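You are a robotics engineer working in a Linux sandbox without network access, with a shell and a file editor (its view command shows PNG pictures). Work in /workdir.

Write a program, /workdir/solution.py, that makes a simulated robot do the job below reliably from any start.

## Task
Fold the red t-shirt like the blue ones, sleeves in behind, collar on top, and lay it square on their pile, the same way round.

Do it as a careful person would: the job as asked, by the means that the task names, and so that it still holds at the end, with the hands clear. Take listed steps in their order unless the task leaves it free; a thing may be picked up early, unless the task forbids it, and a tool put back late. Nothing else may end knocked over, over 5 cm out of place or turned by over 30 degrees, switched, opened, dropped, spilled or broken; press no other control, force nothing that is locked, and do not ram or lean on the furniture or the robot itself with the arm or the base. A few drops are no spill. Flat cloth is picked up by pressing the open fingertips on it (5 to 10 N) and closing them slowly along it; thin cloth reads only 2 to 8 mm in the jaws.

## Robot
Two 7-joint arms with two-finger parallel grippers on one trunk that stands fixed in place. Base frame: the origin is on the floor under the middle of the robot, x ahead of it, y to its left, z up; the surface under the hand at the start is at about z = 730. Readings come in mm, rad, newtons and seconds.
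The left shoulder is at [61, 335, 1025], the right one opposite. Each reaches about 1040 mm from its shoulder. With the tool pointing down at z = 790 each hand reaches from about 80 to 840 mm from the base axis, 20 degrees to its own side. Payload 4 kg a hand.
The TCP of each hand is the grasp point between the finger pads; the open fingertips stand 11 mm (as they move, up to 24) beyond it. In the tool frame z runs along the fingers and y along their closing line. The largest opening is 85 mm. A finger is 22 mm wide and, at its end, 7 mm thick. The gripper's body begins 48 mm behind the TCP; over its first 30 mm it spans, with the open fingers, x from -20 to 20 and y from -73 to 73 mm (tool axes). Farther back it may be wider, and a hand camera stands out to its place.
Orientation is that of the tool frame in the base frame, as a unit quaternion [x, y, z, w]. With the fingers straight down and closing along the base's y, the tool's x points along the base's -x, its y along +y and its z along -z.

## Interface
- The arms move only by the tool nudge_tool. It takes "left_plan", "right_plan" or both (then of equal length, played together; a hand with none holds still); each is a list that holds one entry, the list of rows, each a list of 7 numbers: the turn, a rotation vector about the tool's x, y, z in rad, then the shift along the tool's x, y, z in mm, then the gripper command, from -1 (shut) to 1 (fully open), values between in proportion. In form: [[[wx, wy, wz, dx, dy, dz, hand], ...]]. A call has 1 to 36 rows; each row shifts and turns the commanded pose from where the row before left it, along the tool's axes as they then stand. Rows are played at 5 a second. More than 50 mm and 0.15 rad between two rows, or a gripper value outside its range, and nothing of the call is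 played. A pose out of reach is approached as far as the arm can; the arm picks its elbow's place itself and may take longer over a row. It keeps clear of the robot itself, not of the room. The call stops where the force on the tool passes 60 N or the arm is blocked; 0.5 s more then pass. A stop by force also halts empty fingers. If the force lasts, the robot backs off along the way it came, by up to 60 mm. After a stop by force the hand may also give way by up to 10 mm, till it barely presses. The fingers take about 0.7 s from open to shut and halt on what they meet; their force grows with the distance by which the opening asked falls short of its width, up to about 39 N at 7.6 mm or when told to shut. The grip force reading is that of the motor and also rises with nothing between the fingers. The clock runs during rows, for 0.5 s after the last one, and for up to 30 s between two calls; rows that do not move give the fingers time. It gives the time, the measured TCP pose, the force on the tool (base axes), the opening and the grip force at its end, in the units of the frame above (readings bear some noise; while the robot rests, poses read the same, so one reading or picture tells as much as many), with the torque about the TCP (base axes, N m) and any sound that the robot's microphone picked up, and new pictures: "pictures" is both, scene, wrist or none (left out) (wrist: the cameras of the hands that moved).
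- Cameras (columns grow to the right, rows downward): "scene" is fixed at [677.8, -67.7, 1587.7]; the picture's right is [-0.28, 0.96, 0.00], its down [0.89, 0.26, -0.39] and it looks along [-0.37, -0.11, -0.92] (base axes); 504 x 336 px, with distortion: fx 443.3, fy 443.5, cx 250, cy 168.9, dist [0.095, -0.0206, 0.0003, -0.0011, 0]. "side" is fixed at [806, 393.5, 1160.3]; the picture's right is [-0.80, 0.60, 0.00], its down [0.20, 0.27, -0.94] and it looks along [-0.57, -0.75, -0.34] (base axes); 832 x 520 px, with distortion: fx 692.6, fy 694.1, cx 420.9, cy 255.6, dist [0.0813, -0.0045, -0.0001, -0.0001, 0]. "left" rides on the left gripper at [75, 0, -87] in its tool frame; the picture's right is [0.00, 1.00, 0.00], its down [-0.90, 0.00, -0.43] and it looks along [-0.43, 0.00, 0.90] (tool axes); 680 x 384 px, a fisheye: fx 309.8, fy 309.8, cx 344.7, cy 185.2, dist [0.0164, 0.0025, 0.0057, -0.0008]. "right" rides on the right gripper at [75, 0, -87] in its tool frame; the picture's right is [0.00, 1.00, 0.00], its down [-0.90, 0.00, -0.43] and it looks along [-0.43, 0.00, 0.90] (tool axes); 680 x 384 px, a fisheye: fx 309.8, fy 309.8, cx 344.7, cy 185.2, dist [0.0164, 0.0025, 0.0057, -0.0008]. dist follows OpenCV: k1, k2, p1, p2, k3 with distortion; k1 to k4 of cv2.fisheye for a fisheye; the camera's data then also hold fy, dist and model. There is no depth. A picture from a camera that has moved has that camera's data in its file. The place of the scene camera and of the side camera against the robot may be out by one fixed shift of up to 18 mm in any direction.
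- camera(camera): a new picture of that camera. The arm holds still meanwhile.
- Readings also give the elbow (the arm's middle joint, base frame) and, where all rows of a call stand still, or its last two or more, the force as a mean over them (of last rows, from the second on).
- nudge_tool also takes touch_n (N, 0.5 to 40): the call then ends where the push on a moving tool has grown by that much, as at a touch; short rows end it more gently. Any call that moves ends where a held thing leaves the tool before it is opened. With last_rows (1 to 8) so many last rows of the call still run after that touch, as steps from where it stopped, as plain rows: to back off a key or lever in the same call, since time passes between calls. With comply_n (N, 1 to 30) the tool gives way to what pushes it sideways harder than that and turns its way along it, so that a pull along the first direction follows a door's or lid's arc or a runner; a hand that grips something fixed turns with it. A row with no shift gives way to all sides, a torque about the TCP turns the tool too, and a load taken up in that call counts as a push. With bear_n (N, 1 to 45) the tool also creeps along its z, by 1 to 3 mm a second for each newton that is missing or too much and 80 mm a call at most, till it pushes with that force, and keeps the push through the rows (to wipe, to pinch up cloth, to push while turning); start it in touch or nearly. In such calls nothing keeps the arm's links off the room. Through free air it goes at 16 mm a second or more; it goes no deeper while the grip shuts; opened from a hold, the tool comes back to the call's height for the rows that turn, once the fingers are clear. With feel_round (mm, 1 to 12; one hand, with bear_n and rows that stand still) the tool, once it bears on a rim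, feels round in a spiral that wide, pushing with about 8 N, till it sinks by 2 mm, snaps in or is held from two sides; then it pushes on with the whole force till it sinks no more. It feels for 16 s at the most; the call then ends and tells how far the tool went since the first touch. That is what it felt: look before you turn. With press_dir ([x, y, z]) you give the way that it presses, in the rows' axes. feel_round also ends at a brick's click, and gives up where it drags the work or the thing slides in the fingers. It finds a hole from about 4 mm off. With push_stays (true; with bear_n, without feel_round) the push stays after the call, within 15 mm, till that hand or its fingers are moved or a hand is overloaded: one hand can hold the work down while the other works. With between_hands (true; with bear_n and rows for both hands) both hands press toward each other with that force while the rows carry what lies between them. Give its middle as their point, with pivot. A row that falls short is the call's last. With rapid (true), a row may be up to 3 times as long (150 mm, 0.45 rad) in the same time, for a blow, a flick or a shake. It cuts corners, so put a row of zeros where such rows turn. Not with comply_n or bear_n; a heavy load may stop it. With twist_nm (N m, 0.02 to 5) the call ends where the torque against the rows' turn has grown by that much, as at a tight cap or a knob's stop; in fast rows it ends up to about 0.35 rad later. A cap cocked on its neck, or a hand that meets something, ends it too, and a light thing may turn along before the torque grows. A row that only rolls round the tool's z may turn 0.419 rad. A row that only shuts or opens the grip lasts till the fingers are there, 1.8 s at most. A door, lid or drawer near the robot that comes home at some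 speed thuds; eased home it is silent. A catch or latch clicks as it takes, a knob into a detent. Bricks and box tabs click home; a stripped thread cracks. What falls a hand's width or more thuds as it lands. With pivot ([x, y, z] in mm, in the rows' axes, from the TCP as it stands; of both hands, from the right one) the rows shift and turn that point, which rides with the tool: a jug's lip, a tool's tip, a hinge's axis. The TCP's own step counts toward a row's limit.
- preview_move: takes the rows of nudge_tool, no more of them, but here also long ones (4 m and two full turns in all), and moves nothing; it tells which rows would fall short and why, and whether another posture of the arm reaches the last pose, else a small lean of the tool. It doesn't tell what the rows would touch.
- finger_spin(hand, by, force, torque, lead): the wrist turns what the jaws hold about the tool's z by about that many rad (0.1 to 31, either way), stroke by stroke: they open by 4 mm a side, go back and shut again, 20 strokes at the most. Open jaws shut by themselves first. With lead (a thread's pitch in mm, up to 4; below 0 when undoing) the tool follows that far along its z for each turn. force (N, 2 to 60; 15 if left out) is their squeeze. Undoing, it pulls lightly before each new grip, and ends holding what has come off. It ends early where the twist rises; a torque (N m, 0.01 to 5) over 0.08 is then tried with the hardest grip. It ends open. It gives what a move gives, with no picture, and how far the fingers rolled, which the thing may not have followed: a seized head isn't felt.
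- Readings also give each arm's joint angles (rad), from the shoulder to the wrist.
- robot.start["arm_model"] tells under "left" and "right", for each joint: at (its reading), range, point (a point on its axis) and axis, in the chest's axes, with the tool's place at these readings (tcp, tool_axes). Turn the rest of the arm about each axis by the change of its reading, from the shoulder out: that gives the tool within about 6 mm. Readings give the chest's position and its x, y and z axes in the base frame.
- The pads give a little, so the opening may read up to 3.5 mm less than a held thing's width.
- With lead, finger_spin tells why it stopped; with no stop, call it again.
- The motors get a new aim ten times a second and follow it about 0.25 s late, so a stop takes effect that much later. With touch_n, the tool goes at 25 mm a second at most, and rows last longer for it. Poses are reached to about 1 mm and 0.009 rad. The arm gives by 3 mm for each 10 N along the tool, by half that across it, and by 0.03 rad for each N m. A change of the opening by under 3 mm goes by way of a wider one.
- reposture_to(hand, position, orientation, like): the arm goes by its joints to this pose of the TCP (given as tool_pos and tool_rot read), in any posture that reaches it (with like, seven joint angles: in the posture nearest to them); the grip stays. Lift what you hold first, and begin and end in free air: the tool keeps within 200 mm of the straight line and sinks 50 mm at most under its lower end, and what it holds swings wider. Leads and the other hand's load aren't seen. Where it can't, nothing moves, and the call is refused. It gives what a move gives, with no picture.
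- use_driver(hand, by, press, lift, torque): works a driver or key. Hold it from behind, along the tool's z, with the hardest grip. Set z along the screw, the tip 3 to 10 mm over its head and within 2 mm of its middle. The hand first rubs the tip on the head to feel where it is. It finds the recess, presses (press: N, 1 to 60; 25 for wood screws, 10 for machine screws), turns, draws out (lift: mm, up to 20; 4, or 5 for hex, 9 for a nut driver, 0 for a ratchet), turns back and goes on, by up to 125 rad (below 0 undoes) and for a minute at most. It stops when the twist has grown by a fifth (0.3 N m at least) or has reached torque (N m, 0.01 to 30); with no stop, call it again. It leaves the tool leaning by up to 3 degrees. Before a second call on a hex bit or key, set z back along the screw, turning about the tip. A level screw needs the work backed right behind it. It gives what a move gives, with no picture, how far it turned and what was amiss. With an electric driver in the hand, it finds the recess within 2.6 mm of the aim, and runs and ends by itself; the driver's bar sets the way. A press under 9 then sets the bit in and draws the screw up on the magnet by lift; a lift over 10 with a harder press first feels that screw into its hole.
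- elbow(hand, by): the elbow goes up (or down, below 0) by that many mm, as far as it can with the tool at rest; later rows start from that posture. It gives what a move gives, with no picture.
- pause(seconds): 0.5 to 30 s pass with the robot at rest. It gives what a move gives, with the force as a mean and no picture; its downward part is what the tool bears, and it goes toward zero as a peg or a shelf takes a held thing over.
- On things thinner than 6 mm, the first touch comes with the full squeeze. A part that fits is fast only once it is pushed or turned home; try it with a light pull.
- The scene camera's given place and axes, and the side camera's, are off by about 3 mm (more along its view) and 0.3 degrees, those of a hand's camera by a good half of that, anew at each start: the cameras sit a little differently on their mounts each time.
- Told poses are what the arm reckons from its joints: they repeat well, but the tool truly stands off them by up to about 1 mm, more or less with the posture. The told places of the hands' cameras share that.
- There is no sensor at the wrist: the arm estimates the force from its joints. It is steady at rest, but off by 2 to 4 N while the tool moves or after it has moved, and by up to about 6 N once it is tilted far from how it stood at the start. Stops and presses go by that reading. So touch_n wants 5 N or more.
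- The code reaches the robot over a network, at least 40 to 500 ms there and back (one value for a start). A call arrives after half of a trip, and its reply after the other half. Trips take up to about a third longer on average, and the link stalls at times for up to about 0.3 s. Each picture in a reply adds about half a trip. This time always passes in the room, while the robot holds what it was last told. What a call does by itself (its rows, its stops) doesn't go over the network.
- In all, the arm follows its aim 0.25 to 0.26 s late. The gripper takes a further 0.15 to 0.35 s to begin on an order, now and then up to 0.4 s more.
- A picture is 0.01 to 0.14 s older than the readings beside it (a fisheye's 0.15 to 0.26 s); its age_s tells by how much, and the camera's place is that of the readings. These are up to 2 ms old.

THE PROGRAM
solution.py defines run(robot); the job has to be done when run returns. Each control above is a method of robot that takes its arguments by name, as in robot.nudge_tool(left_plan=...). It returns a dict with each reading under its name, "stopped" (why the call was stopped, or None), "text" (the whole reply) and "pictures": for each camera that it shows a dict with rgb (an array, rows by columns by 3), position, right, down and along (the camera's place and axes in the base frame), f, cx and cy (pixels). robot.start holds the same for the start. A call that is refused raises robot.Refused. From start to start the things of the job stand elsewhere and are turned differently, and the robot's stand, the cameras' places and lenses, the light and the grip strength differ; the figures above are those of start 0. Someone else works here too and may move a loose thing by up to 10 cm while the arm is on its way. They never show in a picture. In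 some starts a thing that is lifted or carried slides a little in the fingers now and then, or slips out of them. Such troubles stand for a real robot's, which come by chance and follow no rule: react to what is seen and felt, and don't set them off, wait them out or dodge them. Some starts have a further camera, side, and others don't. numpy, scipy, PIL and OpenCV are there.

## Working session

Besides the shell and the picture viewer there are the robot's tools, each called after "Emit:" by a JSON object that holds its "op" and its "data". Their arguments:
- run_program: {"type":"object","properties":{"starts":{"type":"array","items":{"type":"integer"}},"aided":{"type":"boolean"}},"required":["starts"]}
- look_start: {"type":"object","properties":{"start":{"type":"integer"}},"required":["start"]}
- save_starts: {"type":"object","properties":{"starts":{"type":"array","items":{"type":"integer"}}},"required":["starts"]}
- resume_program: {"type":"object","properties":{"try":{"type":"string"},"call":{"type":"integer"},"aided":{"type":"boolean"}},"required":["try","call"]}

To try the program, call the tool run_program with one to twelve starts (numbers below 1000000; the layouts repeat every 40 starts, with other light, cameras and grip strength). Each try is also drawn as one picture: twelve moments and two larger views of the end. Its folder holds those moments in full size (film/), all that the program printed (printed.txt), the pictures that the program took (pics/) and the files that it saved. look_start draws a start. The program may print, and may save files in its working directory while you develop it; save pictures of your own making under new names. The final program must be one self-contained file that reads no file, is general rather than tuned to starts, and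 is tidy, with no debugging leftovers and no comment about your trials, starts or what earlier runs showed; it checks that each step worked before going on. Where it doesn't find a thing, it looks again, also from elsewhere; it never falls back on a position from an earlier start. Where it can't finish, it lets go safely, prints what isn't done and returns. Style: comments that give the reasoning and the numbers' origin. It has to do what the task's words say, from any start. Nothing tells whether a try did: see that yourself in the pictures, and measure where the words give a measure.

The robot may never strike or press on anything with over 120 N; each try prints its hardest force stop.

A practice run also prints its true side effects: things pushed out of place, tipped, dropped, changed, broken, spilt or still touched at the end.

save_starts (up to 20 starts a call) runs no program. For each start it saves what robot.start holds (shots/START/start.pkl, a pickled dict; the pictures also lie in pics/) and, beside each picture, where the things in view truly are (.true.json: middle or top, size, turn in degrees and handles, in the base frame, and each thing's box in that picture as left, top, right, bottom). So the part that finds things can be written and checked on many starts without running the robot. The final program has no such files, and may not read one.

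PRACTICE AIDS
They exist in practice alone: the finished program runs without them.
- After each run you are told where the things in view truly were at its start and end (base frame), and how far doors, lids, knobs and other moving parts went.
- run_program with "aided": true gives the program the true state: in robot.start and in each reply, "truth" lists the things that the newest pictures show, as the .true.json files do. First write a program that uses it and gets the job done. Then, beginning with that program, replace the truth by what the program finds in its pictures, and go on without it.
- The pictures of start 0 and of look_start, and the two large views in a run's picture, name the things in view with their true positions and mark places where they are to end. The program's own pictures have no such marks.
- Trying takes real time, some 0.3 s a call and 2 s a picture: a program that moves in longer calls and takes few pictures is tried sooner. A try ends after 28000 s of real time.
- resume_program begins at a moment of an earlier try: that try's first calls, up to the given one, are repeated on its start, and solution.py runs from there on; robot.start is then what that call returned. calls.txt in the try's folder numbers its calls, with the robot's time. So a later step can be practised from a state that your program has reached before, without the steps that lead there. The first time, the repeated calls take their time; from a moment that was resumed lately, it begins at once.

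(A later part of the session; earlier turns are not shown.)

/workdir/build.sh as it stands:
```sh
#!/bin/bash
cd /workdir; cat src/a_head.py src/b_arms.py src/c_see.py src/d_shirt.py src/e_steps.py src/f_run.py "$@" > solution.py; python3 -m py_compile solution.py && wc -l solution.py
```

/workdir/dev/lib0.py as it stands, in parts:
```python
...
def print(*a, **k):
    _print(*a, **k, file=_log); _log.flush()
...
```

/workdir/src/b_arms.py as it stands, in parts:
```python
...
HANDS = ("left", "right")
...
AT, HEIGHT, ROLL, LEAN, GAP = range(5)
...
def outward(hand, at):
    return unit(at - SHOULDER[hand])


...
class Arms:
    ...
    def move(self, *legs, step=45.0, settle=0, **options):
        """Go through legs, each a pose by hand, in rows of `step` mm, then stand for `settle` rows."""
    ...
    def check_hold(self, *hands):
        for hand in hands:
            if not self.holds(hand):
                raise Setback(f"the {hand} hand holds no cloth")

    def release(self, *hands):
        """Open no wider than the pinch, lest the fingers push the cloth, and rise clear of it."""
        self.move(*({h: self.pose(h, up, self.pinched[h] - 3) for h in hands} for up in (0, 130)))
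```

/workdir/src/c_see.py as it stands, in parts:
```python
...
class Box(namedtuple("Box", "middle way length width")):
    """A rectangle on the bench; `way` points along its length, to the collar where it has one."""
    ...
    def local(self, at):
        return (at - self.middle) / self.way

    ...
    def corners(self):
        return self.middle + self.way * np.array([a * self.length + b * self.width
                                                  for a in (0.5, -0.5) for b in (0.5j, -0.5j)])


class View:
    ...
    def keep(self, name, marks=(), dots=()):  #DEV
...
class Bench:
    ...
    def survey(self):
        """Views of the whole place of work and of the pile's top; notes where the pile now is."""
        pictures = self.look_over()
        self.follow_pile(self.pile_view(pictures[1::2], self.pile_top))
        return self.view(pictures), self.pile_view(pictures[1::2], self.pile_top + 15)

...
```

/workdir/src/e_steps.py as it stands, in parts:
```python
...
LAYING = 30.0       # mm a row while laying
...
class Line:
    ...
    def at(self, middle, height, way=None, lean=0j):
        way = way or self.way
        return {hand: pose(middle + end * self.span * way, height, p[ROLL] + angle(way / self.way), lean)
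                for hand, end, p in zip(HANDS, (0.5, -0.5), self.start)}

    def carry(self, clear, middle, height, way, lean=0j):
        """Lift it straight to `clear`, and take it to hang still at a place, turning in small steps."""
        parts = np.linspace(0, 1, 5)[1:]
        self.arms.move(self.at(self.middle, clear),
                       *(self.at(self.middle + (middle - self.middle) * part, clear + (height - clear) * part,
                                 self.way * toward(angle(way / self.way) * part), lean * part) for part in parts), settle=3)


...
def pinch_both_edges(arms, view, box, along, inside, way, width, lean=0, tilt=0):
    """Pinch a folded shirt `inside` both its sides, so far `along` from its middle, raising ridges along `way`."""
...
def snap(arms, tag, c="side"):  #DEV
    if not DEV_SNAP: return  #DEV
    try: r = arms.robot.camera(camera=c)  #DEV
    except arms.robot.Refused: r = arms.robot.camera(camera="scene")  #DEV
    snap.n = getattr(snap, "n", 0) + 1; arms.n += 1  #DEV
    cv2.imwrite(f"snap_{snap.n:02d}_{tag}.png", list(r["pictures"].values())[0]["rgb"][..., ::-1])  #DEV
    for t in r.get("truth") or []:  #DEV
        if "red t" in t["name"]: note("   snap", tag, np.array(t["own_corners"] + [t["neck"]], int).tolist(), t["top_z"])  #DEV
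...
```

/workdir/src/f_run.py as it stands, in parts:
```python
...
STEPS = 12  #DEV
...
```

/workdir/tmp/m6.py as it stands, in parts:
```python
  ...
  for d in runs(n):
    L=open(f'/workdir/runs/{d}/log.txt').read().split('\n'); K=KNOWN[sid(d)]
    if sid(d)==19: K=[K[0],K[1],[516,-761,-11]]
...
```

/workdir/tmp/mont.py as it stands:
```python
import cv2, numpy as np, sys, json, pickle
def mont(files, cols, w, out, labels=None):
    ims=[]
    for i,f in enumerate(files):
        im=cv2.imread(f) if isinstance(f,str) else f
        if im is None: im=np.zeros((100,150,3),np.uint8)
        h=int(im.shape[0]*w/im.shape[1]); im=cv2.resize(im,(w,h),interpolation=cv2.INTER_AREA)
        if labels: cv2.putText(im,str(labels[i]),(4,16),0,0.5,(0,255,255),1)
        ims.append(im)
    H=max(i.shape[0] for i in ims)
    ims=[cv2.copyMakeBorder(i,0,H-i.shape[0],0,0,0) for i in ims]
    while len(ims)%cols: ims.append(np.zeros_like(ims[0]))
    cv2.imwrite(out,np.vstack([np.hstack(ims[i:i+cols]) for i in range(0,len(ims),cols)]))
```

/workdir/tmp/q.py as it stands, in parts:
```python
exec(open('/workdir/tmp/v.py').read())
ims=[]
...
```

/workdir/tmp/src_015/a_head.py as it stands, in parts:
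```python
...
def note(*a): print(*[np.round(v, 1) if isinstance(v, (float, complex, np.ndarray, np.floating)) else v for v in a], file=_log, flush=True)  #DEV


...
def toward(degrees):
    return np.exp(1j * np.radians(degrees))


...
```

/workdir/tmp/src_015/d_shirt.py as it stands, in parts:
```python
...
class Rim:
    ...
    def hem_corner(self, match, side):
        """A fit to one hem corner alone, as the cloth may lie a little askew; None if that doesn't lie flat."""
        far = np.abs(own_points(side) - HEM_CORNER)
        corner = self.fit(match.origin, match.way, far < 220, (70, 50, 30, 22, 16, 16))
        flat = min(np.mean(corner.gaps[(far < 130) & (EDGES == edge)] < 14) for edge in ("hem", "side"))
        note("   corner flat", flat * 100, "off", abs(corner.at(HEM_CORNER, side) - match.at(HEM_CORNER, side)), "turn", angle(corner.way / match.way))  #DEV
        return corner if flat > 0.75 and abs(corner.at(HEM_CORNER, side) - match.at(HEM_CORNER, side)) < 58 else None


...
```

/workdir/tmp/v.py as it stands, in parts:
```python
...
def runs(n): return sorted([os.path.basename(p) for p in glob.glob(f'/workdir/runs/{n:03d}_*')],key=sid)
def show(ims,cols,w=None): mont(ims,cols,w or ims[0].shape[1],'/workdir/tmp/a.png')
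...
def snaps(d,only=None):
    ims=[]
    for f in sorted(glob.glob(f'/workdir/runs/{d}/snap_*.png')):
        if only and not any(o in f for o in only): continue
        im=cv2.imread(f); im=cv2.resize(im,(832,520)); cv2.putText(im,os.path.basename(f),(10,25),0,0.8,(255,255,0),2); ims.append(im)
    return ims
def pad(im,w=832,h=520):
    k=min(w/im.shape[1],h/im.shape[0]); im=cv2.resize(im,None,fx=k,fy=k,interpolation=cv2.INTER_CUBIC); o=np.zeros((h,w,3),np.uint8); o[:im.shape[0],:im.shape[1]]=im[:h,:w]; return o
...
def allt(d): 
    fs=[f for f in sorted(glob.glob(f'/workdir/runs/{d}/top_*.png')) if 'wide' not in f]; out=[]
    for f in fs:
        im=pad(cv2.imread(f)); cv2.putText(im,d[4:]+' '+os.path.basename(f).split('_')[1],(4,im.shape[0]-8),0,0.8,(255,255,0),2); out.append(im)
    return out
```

View /workdir/tmp/a.png

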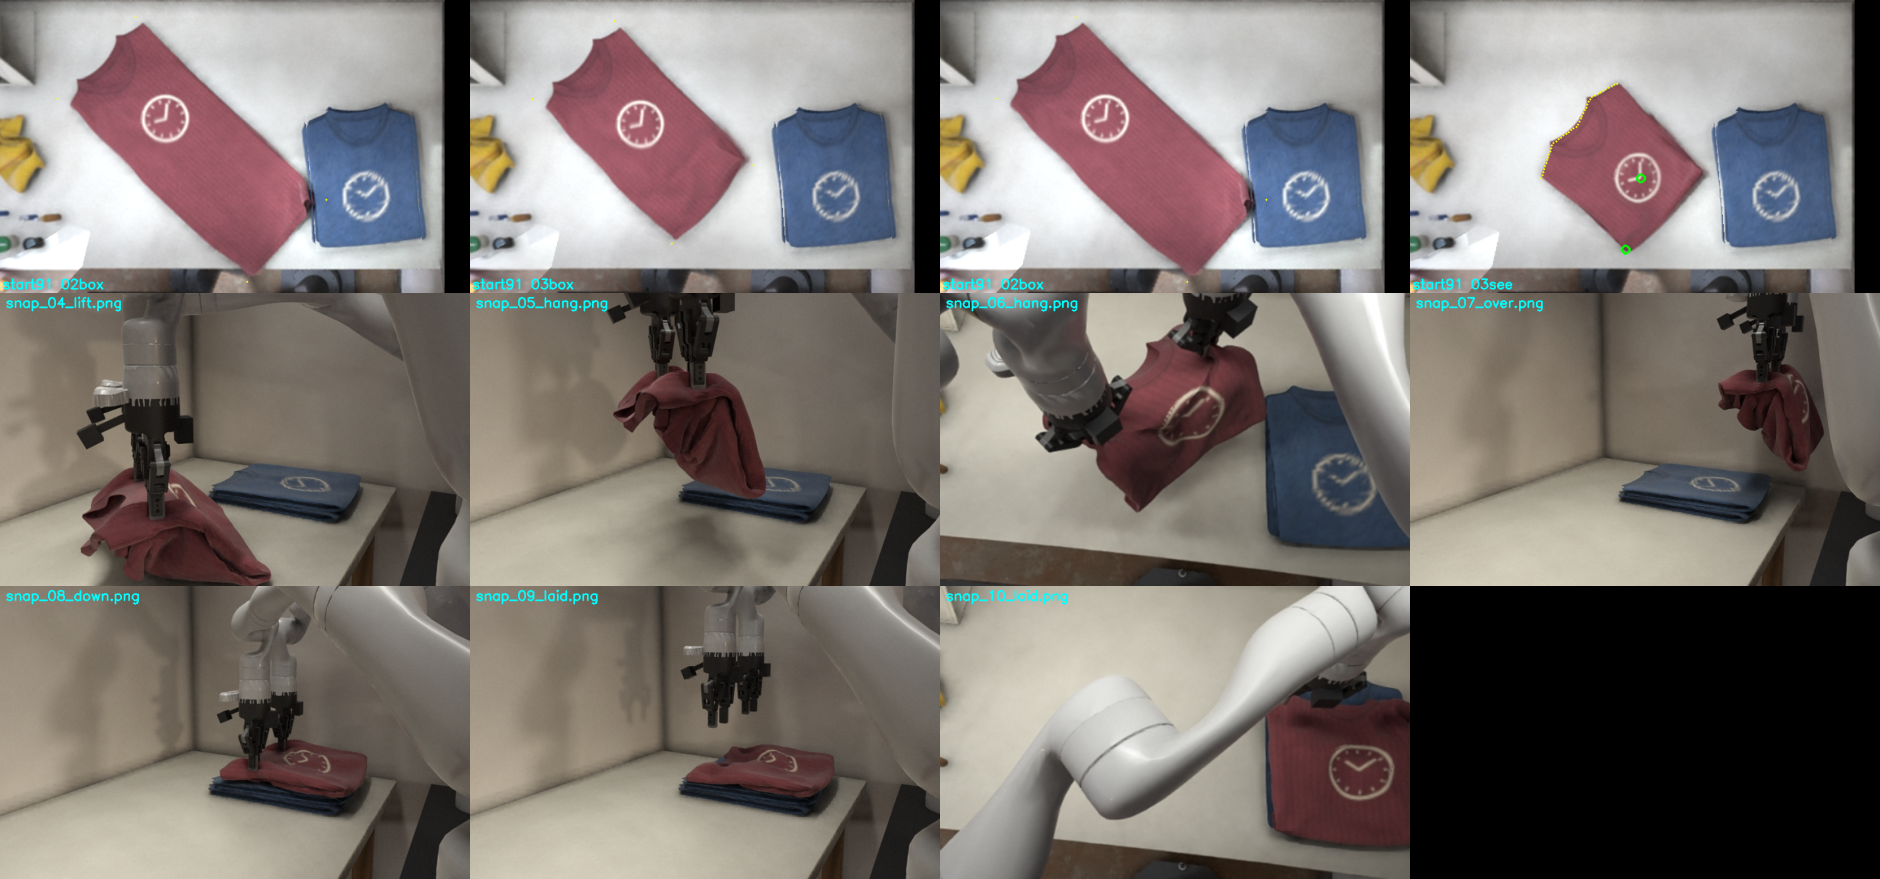

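```bash
cd /workdir; cat > dev/expF.py <<'EOF'
DEV_STOP = (open_out, turn_over, fold_lengthwise, fold_across, draw_square); STEPS = 2
def lay_on_pile(arms, bench, view, packet):
    pile, top = bench.pile, bench.pile_top
    line = pinch_both_edges(arms, view, packet, packet.length / 2 - 158, 20, packet.way, 56, lean=-10, tilt=13)
    way = pile.way * line.way / packet.way
    own = packet.local(line.middle)
    end = pile.middle + pile.way * own
    rear = packet.length / 2 + own.real
    line.carry(top + 235, end - pile.way * 140, top + 235, way, 10 * pile.way)
    legs = []
    for a in (65, 50, 35, 20, 10, 3):
        leg = line.at(end - pile.way * rear * (1 - np.cos(np.radians(a))), top + 15 + rear * np.sin(np.radians(a)), way, min(30, 10 + (70 - a) / 2) * pile.way)
        leg["right"][LEAN] = abs(leg["right"][LEAN]) * outward("right", leg["right"][AT]) * toward(-10)
        legs.append({**leg, "step": LAYING if a > 15 else 15})
    arms.move(*legs[:4]); snap(arms, "down")
    arms.move(*legs[4:]); snap(arms, "low")
    arms.check_hold(*HANDS)
    arms.release(*HANDS)
    snap(arms, "laid")
    view, above = bench.survey()
    above.keep("laid", [*pile.corners()])
    pile = bench.pile
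    own = pile.local(above.places[above.red])
    packet = Box(pile.middle + pile.way * complex(own.real.max() + own.real.min(), own.imag.max() + own.imag.min()) / 2, pile.way, np.ptp(own.real), np.ptp(own.imag))
    note("laid", pile.local(packet.middle), packet.length, packet.width)
    floor, arms.floor = arms.floor, lambda p: top + 10
    line = pinch_both_edges(arms, above, packet, packet.length / 2 - 50, 28, packet.way, 44)
    end = pile.middle + pile.way * (pile.length / 2 - 48)
    line.span += 8
    arms.move(line.at(line.middle - pile.way * 10, top + 50), line.at(line.middle - pile.way * 200, top + 240), step=LAYING)
    snap(arms, "peel")
    arms.move(line.at(end - pile.way * 190, top + 240), line.at(end - pile.way * 20, top + 50), {**line.at(end, top + 22), "step": 14}, step=28)
    arms.check_hold(*HANDS)
    arms.release(*HANDS)
    snap(arms, "relaid")
EOF
./build.sh dev/expF.py
```

```text
1166 solution.py
```

Emit:
{"op": "resume_program", "data": {"try": "022_start91", "call": 75, "aided": true}}

```text
start 91: the program ran to its end; ended at 322 s after 37 calls; force stops 0; side effects: none; picture: runs/026_start91/film.png
truly, at the start (base frame, mm): red t-shirt middle [536.0, 109.0, 769.0], its own corners (two of the hem, then the upper outer ends) [[460.0, 1.0, 732.0], [505.0, 70.0, 732.0], [598.0, 78.0, 731.0], [398.0, 66.0, 731.0]], the middle of its top edge [579.0, 223.0, 732.0], 14% lying open; folded blue t-shirt middle [491.0, -278.0, 759.0], turned -84.0 degrees; folded blue t-shirt middle [506.0, -267.0, 739.0], turned -87.0 degrees; winding key middle [381.0, 520.0, 774.0], turned -90.0 degrees; blue cell middle [381.0, 580.0, 755.0], turned -90.0 degrees; eye loupe middle [316.0, 570.0, 748.0], turned -90.0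 degrees
truly, at the end (base frame, mm): red t-shirt middle [490.0, -275.0, 790.0], its own corners (two of the hem, then the upper outer ends) [[547.0, -138.0, 771.0], [536.0, -349.0, 771.0], [485.0, -378.0, 779.0], [472.0, -188.0, 793.0]], the middle of its top edge [670.0, -246.0, 771.0], 28% lying open; folded blue t-shirt middle [491.0, -278.0, 759.0], turned -84.0 degrees; folded blue t-shirt middle [506.0, -267.0, 739.0], turned -87.0 degrees
```

```bash
cd /workdir; cat > tmp/s.py <<'EOF'
import sys
exec(open('/workdir/tmp/v.py').read())
d=runs(int(sys.argv[1]))[0] if sys.argv[1].isdigit() else sys.argv[1]
k=int(sys.argv[2]) if len(sys.argv)>2 else 1
crop=eval(sys.argv[3]) if len(sys.argv)>3 else (250,70,520,325)
ims=[]
for f in sorted(glob.glob(f'/workdir/runs/{d}/snap_*.png')):
    im=cv2.imread(f)
    if crop and im.shape[1]>800: x,y,w,h=crop; im=im[y:y+h,x:x+w]
    im=pad(im); cv2.putText(im,os.path.basename(f),(10,25),0,0.8,(255,255,0),2); ims.append(im)
ims+=(allt(d)[-k:] if k else [])
show(ims,3,600)
L=open(f'/workdir/runs/{d}/log.txt').read().split('\n')
i=next((i for i,l in enumerate(L) if l.startswith('STEP')),0)
print('\n'.join(l[:190] for l in L[i:] if 'MATCH' not in l and 'corner flat' not in l and 'truth' not in l and ' l19 ' not in l))
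EOF
python3 tmp/s.py 26 2
```

```text
STEP lay_on_pile
  #13 nudge t=260.6 real=54 L(438,219,16) r43 l16 o56.1 F2 sw43 R(605,44,13) r44 l14 o55.6 F1 sw16 ey-149
  #14 nudge t=265.7 real=130 L(443,214,13) r43 l17 o10.7 F12 sw46 R(601,50,12) r44 l15 o14.5 F11 sw17 ey-150
  #15 nudge t=270.5 real=209 L(356,-168,259) r4 l9 o8.8 F4 sw15 R(375,-394,266) r4 l10 o12.0 F4 sw7 ey-336
  #16 nudge t=272.8 real=238 L(483,-158,119) r4 l30 o8.8 F7 sw18 R(504,-383,118) r5 l30 o11.5 F3 sw40 ey-296
   snap down [[534, -142, 783], [537, -345, 783], [538, -236, 834], [512, -299, 828], [595, -266, 794]] 892.0
  #18 nudge t=274.5 real=265 L(498,-157,63) r4 l30 o8.8 F7 sw25 R(517,-383,61) r5 l30 o11.5 F5 sw63 ey-274
   snap low [[544, -143, 771], [537, -347, 770], [553, -238, 783], [522, -297, 778], [602, -267, 771]] 837.0
  #20 nudge t=278.2 real=309 L(498,-155,186) r4 l30 o52.7 F4 sw12 R(516,-384,188) r4 l30 o53.1 F1 sw17 ey-318
   snap laid [[544, -143, 771], [538, -346, 771], [553, -238, 778], [522, -296, 779], [602, -267, 771]] 836.0
pile (483.2-275.5j) 4.3
laid (0.1-2.2j) 287.4 310.5
  #26 nudge t=293.9 real=336 L(569,-146,44) r4 l0 o44.7 F3 sw40 R(585,-391,46) r4 l0 o45.1 F9 sw12 ey-355
  #27 nudge t=299.7 real=403 L(570,-148,46) r4 l1 o5.2 F8 sw39 R(586,-389,48) r4 l0 o8.4 F9 sw12 ey-354
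  #28 nudge t=302.5 real=436 L(369,-158,266) r4 l1 o4.8 F3 sw53 R(385,-408,270) r4 l0 o7.1 F2 sw3 ey-340
   snap peel [[540, -138, 771], [535, -349, 771], [417, -394, 844], [397, -182, 854], [428, -269, 982]] 1029.0
  #30 nudge t=306.3 real=472 L(609,-140,55) r4 l4 o4.8 F3 sw33 R(625,-391,53) r4 l0 o7.1 F3 sw11 ey-354
  #31 nudge t=307.7 real=486 L(609,-139,183) r4 l8 o40.7 F2 sw34 R(624,-392,184) r4 l0 o41.2 F1 sw9 ey-352
   snap relaid [[547, -138, 771], [536, -349, 771], [485, -378, 779], [472, -188, 793], [670, -246, 771]] 829.0
pile (483.2-275.5j) 4.3
SEE box (516.7-262.6j) 95.7 335.5 328.8 fills 88.3 print off (44.9+50.3j) 99.1
SEE box (520.2-287.1j) 5.9 330.9 313.9 fills 89.8 print off (23.2+1.1j) 99.0
```

View /workdir/tmp/a.png

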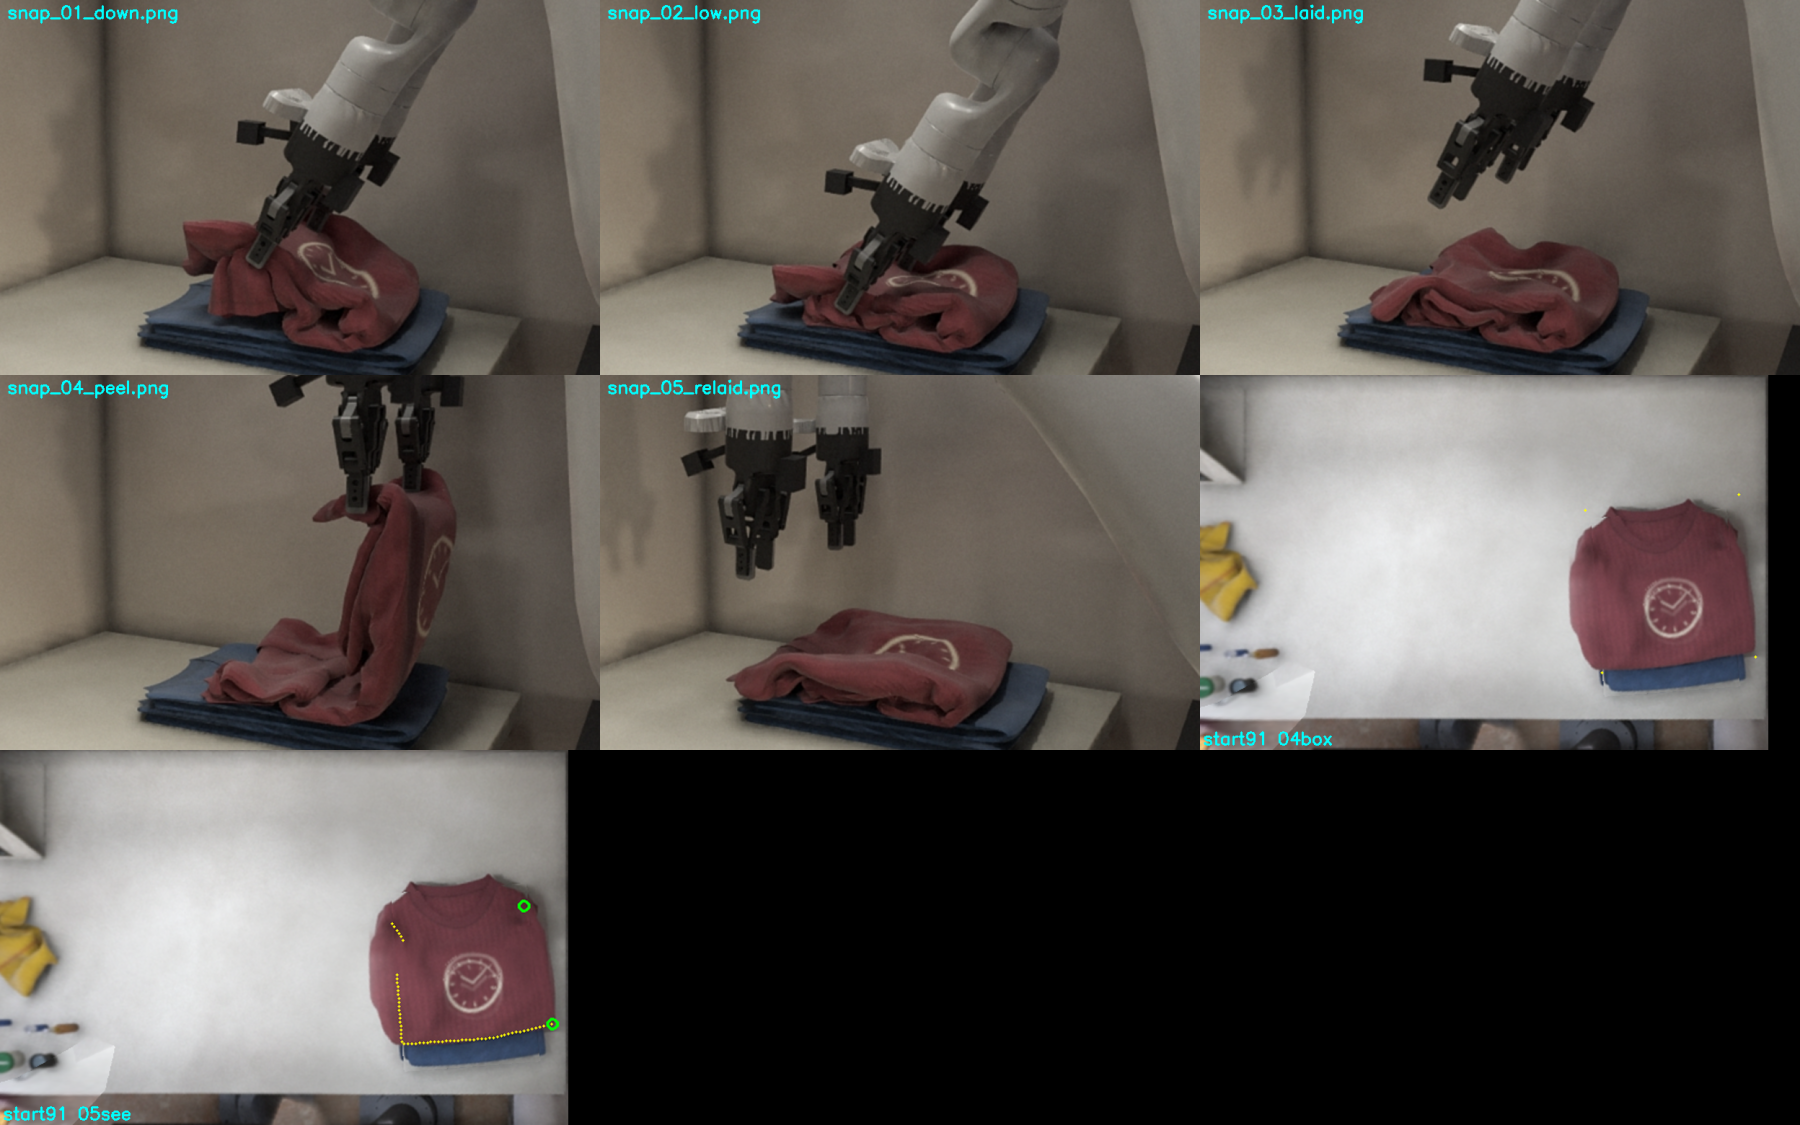

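```bash
cd /workdir; grep -n "" runs/020_start91/calls.txt | sed -n 56,90p | cut -c1-110; cat > dev/expG.py <<'EOF'
DEV_STOP = (open_out, turn_over, fold_lengthwise, draw_square); STEPS = 3
def fold_across(arms, bench, view, strip):
    line = pinch_both_edges(arms, view, strip, strip.length / 2 - 358, 40, -1j * strip.way, 44)
    path = [(-5, 40), (-95, 205), (-275, 35), (-292, 15)]
    legs = [line.at(line.middle + strip.way * along, height) for along, height in path]
    arms.move(*legs[:2], step=LAYING); snap(arms, "up")
    arms.move(*legs[2:], step=LAYING)
    arms.check_hold(*HANDS)
    arms.release(*HANDS)
    snap(arms, "folded")
def lay_on_pile(arms, bench, view, packet):
    pile, top = bench.pile, bench.pile_top
    line = pinch_both_edges(arms, view, packet, packet.length / 2 - 108, 44, packet.way, 62, lean=-12)
    way = pile.way * line.way / packet.way
    own = packet.local(line.middle)
    end = pile.middle + pile.way * own
    rear = packet.length / 2 + own.real
    line.carry(top + rear + 35, end - pile.way * (rear - 25), top + rear + 35, way, 0)
    snap(arms, "hang")
    legs = []
    for back, height, lean in ((rear - 28, rear - 5, 0), (60, 110, 15), (12, 55, 22), (0, 25, 15)):
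        leg = line.at(end - pile.way * back, top + height, way, lean * pile.way)
        leg["right"][LEAN] = abs(leg["right"][LEAN]) * outward("right", leg["right"][AT]) * toward(-6)
        legs.append({**leg, "step": LAYING if height > 30 else 15})
    arms.move(*legs[:3]); snap(arms, "down")
    arms.move(*legs[3:])
    arms.check_hold(*HANDS)
    arms.release(*HANDS)
    snap(arms, "laid")
EOF
./build.sh dev/expG.py; grep -n "#2[0-9] \|#1[0-9] \|STEP" runs/020_start91/log.txt | cut -c1-140 | head -20
```

```text
56:56 164.6 s reposture_to
57:57 167.0 s reposture_to
58:58 168.4 s nudge_tool
59:59 171.5 s nudge_tool
60:60 174.9 s nudge_tool
61:61 177.6 s nudge_tool
62:62 180.9 s nudge_tool
63:63 183.7 s nudge_tool
64:64 187.8 s nudge_tool
65:65 191.7 s nudge_tool
66:66 195.5 s nudge_tool
67:67 197.5 s nudge_tool
68:68 200.3 s nudge_tool
69:69 203.0 s nudge_tool
70:70 206.9 s nudge_tool
71:71 211.1 s nudge_tool
72:72 215.1 s nudge_tool
73:73 216.7 s nudge_tool
74:74 219.7 s nudge_tool
75:75 220.6 s nudge_tool
76:76 222.6 s nudge_tool
77:77 223.5 s nudge_tool
78:78 225.5 s nudge_tool
79:79 226.4 s nudge_tool
1160 solution.py
20:STEP fold_across
22:  #10 nudge t=191.7 real=77 L(344,122,6) r-44 l0 o8.0 F9 sw38 R(520,-42,6) r-44 l1 o5.7 F9 sw2 ey-159
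23:  #11 nudge t=195.5 real=144 L(342,123,13) r-44 l0 o6.7 F2 sw45 R(518,-43,12) r-44 l1 o2.3 F3 sw8 ey-153
24:  #12 nudge t=197.5 real=178 L(342,123,141) r-44 l0 o39.9 F2 sw47 R(518,-44,141) r-44 l0 o40.3 F1 sw4 ey-188
25:  #13 nudge t=200.3 real=184 L(380,234,393) r-17 l19 o85.3 F2 sw24 R(318,-282,392) r11 l19 o84.8 F2 sw32 ey-397
27:  #14 nudge t=203.0 real=191 L(706,230,393) r-9 l19 o85.3 F2 sw15 R(628,-278,392) r6 l19 o84.8 F2 sw24 ey-296
32:STEP fold_across
33:  #15 nudge t=206.9 real=204 L(449,240,15) r-46 l0 o42.8 F2 sw39 R(615,70,13) r-46 l0 o43.3 F2 sw41 ey-71
34:  #16 nudge t=211.1 real=264 L(451,239,6) r-46 l1 o3.1 F9 sw39 R(616,71,6) r-46 l0 o6.3 F8 sw40 ey-71
35:  #17 nudge t=215.1 real=320 L(203,2,11) r-46 l1 o2.7 F3 sw38 R(370,-167,45) r-46 l1 o3.1 F6 sw44 ey-194
36:  #18 nudge t=216.7 real=337 L(203,3,141) r-46 l0 o39.7 F2 sw38 R(368,-168,173) r-46 l0 o40.3 F1 sw37 ey-251
37:  #19 nudge t=219.7 real=344 L(337,180,333) r-24 l14 o85.3 F1 sw2 R(331,-255,339) r-3 l15 o85.3 F2 sw63 ey-428
43:  #20 nudge t=220.6 real=345 L(337,180,333) r-24 l14 o85.3 F1 sw3 R(331,-255,339) r-3 l15 o85.3 F2 sw63 ey-428
45:  #21 nudge t=222.6 real=349 L(359,209,365) r-21 l17 o85.3 F4 sw4 R(327,-268,358) r5 l15 o85.3 F1 sw59 ey-428
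52:  #22 nudge t=223.5 real=350 L(359,209,365) r-21 l17 o85.3 F4 sw4 R(327,-268,358) r5 l15 o85.3 F2 sw59 ey-428
55:  #23 nudge t=225.5 real=354 L(373,229,385) r-18 l18 o85.3 F2 sw11 R(323,-276,373) r10 l16 o85.3 F2 sw58 ey-428
62:  #24 nudge t=226.4 real=355 L(373,229,385) r-18 l18 o85.3 F2 sw11 R(323,-276,373) r10 l16 o85.3 F3 sw58 ey-428
```

Emit:
{"op": "resume_program", "data": {"try": "020_start91", "call": 67, "aided": true}}

```text
start 91: the program ran to its end; ended at 292 s after 36 calls; force stops 0; side effects: none; picture: runs/027_start91/film.png
truly, at the start (base frame, mm): red t-shirt middle [536.0, 109.0, 769.0], its own corners (two of the hem, then the upper outer ends) [[460.0, 1.0, 732.0], [505.0, 70.0, 732.0], [598.0, 78.0, 731.0], [398.0, 66.0, 731.0]], the middle of its top edge [579.0, 223.0, 732.0], 14% lying open; folded blue t-shirt middle [491.0, -278.0, 759.0], turned -84.0 degrees; folded blue t-shirt middle [506.0, -267.0, 739.0], turned -87.0 degrees; winding key middle [381.0, 520.0, 774.0], turned -90.0 degrees; blue cell middle [381.0, 580.0, 755.0], turned -90.0 degrees; eye loupe middle [316.0, 570.0, 748.0], turned -90.0 degrees
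truly, at the end (base frame, mm): red t-shirt middle [435.0, -214.0, 774.0], its own corners (two of the hem, then the upper outer ends) [[297.0, 74.0, 750.0], [500.0, -37.0, 733.0], [481.0, -342.0, 770.0], [459.0, -173.0, 778.0]], the middle of its top edge [639.0, -256.0, 771.0], 37% lying open; folded blue t-shirt middle [491.0, -278.0, 759.0], turned -84.0 degrees; folded blue t-shirt middle [506.0, -267.0, 739.0], turned -87.0 degrees
```

```bash
cd /workdir; python3 tmp/s.py 27 3 "(130,70,640,400)"
```

```text
STEP fold_across
  #13 nudge t=234.8 real=180 L(458,228,14) r-46 l0 o43.7 F2 sw45 R(601,79,14) r-46 l0 o44.3 F3 sw19 ey-83
  #14 nudge t=238.6 real=220 L(460,227,7) r-46 l0 o4.4 F8 sw43 R(602,79,7) r-46 l0 o6.3 F9 sw18 ey-84
  #15 nudge t=241.1 real=268 L(391,162,201) r-46 l0 o4.0 F2 sw35 R(531,14,201) r-46 l0 o3.1 F0 sw22 ey-150
   snap up [[450, 225, 732], [543, 71, 732], [502, 221, 739], [538, 127, 731], [615, 265, 732]] 942.0
  #17 nudge t=244.0 real=319 L(251,24,16) r-46 l0 o4.0 F1 sw42 R(393,-124,48) r-46 l0 o3.1 F2 sw21 ey-194
  #18 nudge t=246.0 real=335 L(250,24,145) r-46 l0 o41.2 F1 sw43 R(393,-124,178) r-46 l0 o41.2 F1 sw18 ey-246
   snap folded [[403, 185, 738], [522, 48, 731], [449, 164, 736], [484, 75, 736], [548, 193, 732]] 782.0
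pile (483.7-274.8j) 4.8
SEE box (442.7-38.8j) -0.0 414.0 208.0 fills 58.6 print off (-34+33.5j) 19.3
SEE box (436+67.4j) 48.0 366.0 312.1 fills 85.8 print off (-1.5-17.9j) 94.9
STEP lay_on_pile
  #24 nudge t=262.4 real=358 L(405,196,15) r48 l12 o62.4 F0 sw21 R(558,59,15) r48 l12 o62.8 F0 sw13 ey-90
  #25 nudge t=266.9 real=406 L(409,191,8) r48 l12 o8.8 F12 sw18 R(553,64,8) r48 l12 o6.3 F11 sw14 ey-89
  #26 nudge t=272.1 real=454 L(316,-188,318) r5 l1 o7.6 F6 sw6 R(333,-376,322) r5 l0 o5.7 F5 sw7 ey-337
   snap hang [[297, 75, 749], [502, -36, 733], [370, -323, 916], [328, -179, 914], [401, -277, 1020]] 1073.0
  #28 nudge t=275.6 real=489 L(535,-168,88) r5 l22 o7.6 F9 sw26 R(554,-358,87) r6 l22 o5.7 F7 sw13 ey-326
   snap down [[297, 75, 750], [501, -36, 733], [478, -339, 770], [457, -173, 778], [623, -257, 810]] 855.0
  #30 nudge t=277.0 real=504 L(548,-167,59) r5 l16 o7.6 F8 sw14 R(567,-357,59) r5 l15 o5.7 F7 sw15 ey-325
  #31 nudge t=280.6 real=532 L(552,-163,187) r5 l15 o58.8 F3 sw11 R(568,-362,188) r4 l15 o59.2 F2 sw17 ey-322
   snap laid [[297, 74, 750], [500, -37, 733], [481, -342, 770], [459, -173, 778], [639, -256, 771]] 821.0
pile (483.4-274.8j) 4.8
SEE box (436-217.8j) -31.1 538.5 329.5 fills 65.4 print off (-1.8-57.7j) 61.9
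SEE box (445.4-175.9j) -59.8 578.3 330.8 fills 65.6 print off (33.5-61.8j) 64.0
```

View /workdir/tmp/a.png

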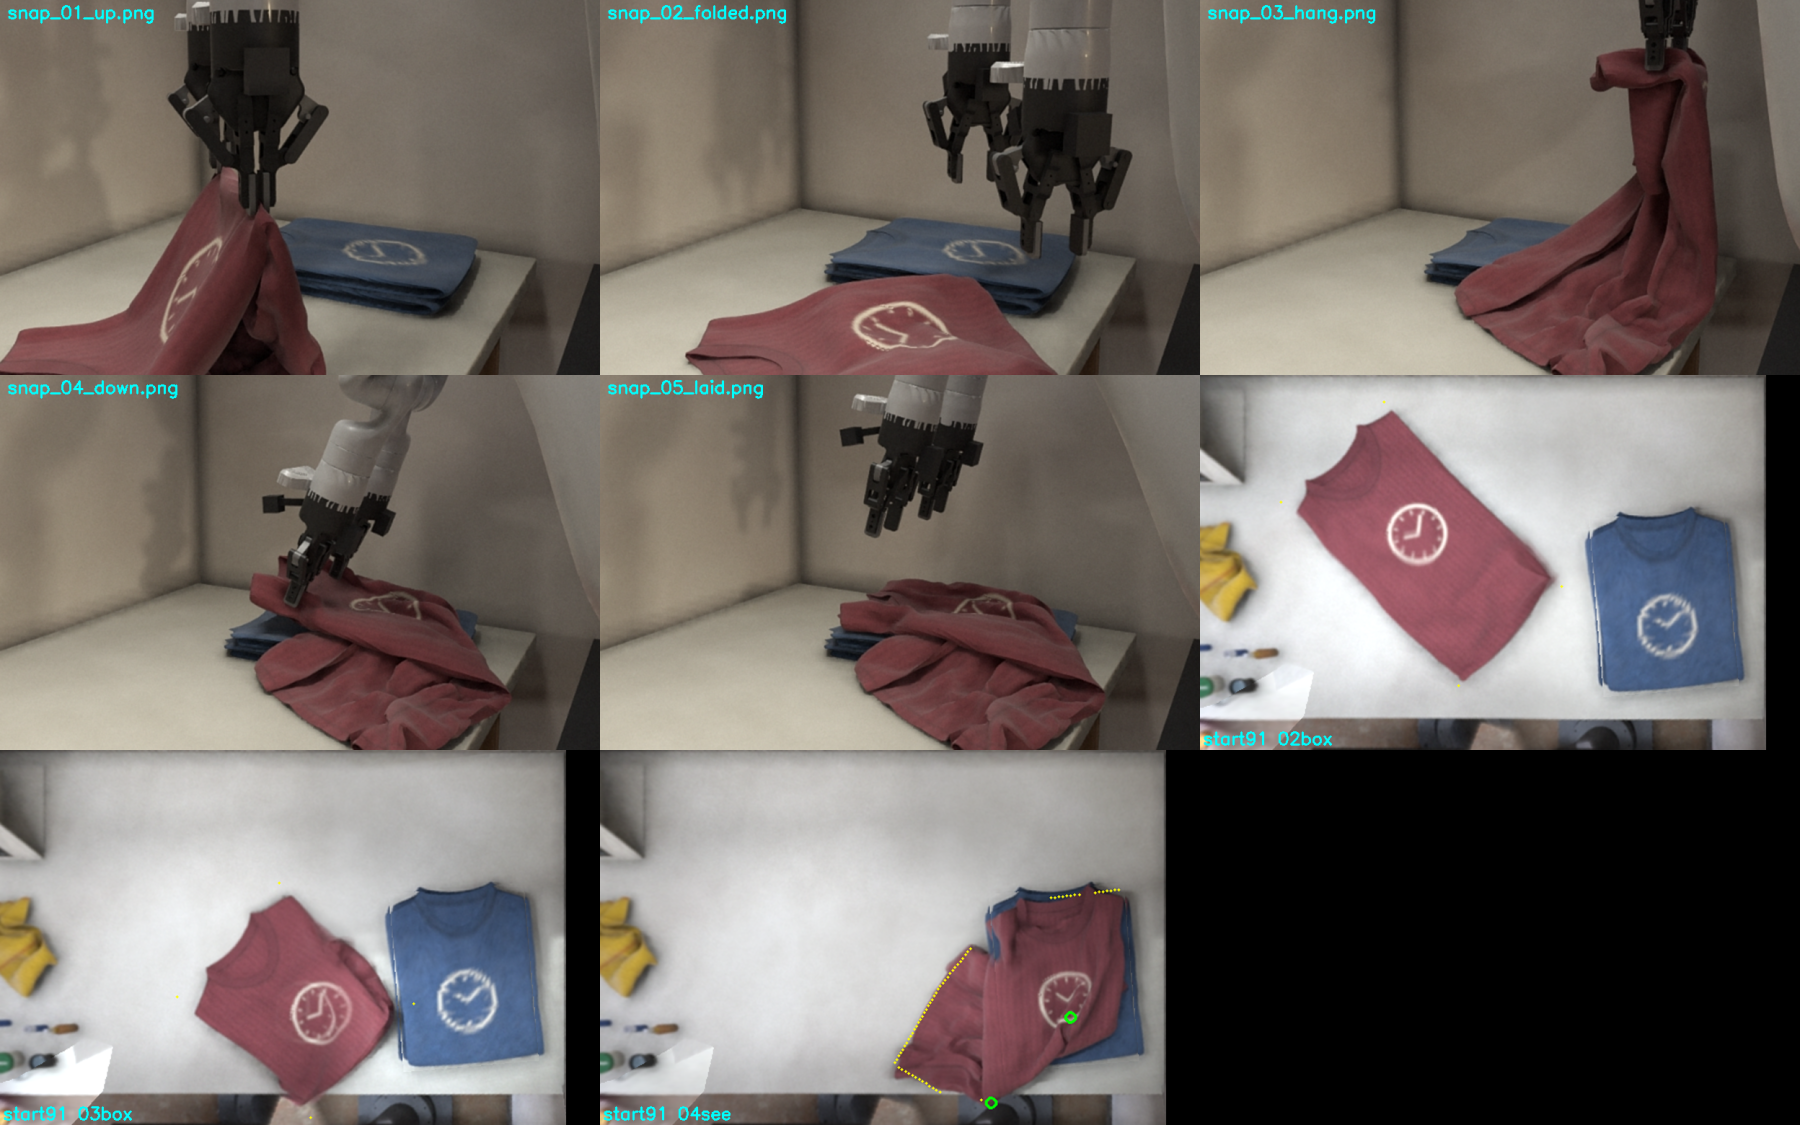

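```bash
cd /workdir; cat > dev/expH.py <<'EOF'
DEV_STOP = (open_out, turn_over, fold_lengthwise, fold_across, draw_square); STEPS = 2
def lay_on_pile(arms, bench, view, packet):
    pile, top = bench.pile, bench.pile_top
    line = pinch_both_edges(arms, view, packet, packet.length / 2 - 156, 17, packet.way, 50, lean=-10, tilt=14)
    line.span += 14
    way = pile.way * line.way / packet.way
    own = packet.local(line.middle)
    end = pile.middle + pile.way * own
    rear = packet.length / 2 + own.real
    line.carry(top + rear + 35, end - pile.way * (rear - 10), top + rear + 35, way, 0)
    snap(arms, "hang")
    legs = []
    for back, height, lean in ((rear - 10, rear - 10, 0), (50, 95, 18), (0, 60, 28), (0, 25, 24)):
        leg = line.at(end - pile.way * back, top + height, way, lean * pile.way)
        leg["right"][LEAN] = abs(leg["right"][LEAN]) * outward("right", leg["right"][AT]) * toward(-6)
        legs.append({**leg, "step": LAYING if height > 30 else 15})
    arms.move(*legs[:3]); snap(arms, "down")
    arms.move(*legs[3:]); snap(arms, "low")
    arms.check_hold(*HANDS)
    arms.release(*HANDS)
    snap(arms, "laid")
EOF
./build.sh dev/expH.py
```

```text
1152 solution.py
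```

Emit:
{"op": "resume_program", "data": {"try": "022_start91", "call": 75, "aided": true}}

```text
start 91: the program ran to its end; ended at 292 s after 26 calls; force stops 0; side effects: none; picture: runs/028_start91/film.png
truly, at the start (base frame, mm): red t-shirt middle [536.0, 109.0, 769.0], its own corners (two of the hem, then the upper outer ends) [[460.0, 1.0, 732.0], [505.0, 70.0, 732.0], [598.0, 78.0, 731.0], [398.0, 66.0, 731.0]], the middle of its top edge [579.0, 223.0, 732.0], 14% lying open; folded blue t-shirt middle [491.0, -278.0, 759.0], turned -84.0 degrees; folded blue t-shirt middle [506.0, -267.0, 739.0], turned -87.0 degrees; winding key middle [381.0, 520.0, 774.0], turned -90.0 degrees; blue cell middle [381.0, 580.0, 755.0], turned -90.0 degrees; eye loupe middle [316.0, 570.0, 748.0], turned -90.0 degrees
truly, at the end (base frame, mm): red t-shirt middle [471.0, -284.0, 784.0], its own corners (two of the hem, then the upper outer ends) [[504.0, -135.0, 770.0], [539.0, -346.0, 771.0], [559.0, -244.0, 779.0], [528.0, -291.0, 780.0]], the middle of its top edge [606.0, -264.0, 771.0], 26% lying open; folded blue t-shirt middle [491.0, -278.0, 759.0], turned -84.0 degrees; folded blue t-shirt middle [506.0, -267.0, 739.0], turned -87.0 degrees
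```

```bash
cd /workdir; python3 tmp/s.py 28 2
```

```text
STEP lay_on_pile
  #13 nudge t=261.1 real=72 L(440,226,15) r43 l17 o50.4 F2 sw45 R(610,43,16) r43 l14 o50.4 F1 sw18 ey-160
  #14 nudge t=266.2 real=164 L(445,221,11) r43 l17 o8.4 F10 sw49 R(606,50,12) r43 l15 o14.5 F12 sw20 ey-159
  #15 nudge t=271.5 real=237 L(299,-162,271) r4 l0 o6.7 F7 sw23 R(320,-403,277) r5 l1 o12.4 F6 sw8 ey-336
   snap hang [[345, -154, 909], [332, -363, 927], [347, -256, 961], [319, -309, 975], [392, -278, 922]] 1033.0
  #17 nudge t=274.9 real=290 L(500,-148,96) r4 l28 o6.7 F10 sw22 R(522,-394,94) r5 l28 o12.4 F7 sw14 ey-335
   snap down [[505, -136, 770], [535, -347, 771], [555, -245, 795], [527, -293, 799], [603, -264, 771]] 864.0
  #19 nudge t=276.3 real=317 L(502,-146,62) r4 l24 o6.7 F9 sw15 R(523,-393,60) r4 l24 o12.4 F9 sw9 ey-344
   snap low [[505, -135, 770], [538, -346, 770], [557, -244, 780], [529, -290, 778], [606, -264, 771]] 828.0
  #21 nudge t=280.0 real=375 L(503,-140,183) r4 l24 o47.2 F1 sw11 R(523,-398,189) r4 l25 o47.2 F2 sw20 ey-324
   snap laid [[504, -135, 770], [539, -346, 771], [559, -244, 779], [528, -291, 780], [606, -264, 771]] 831.0
pile (483.2-275.9j) 4.4
SEE box (472.1-280.9j) 96.9 320.1 318.5 fills 87.8 print off (61.8+29j) 100.0
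SEE box (472.4-292.8j) 5.8 320.7 315.7 fills 89.5 print off (50.8-2.7j) 98.8
```

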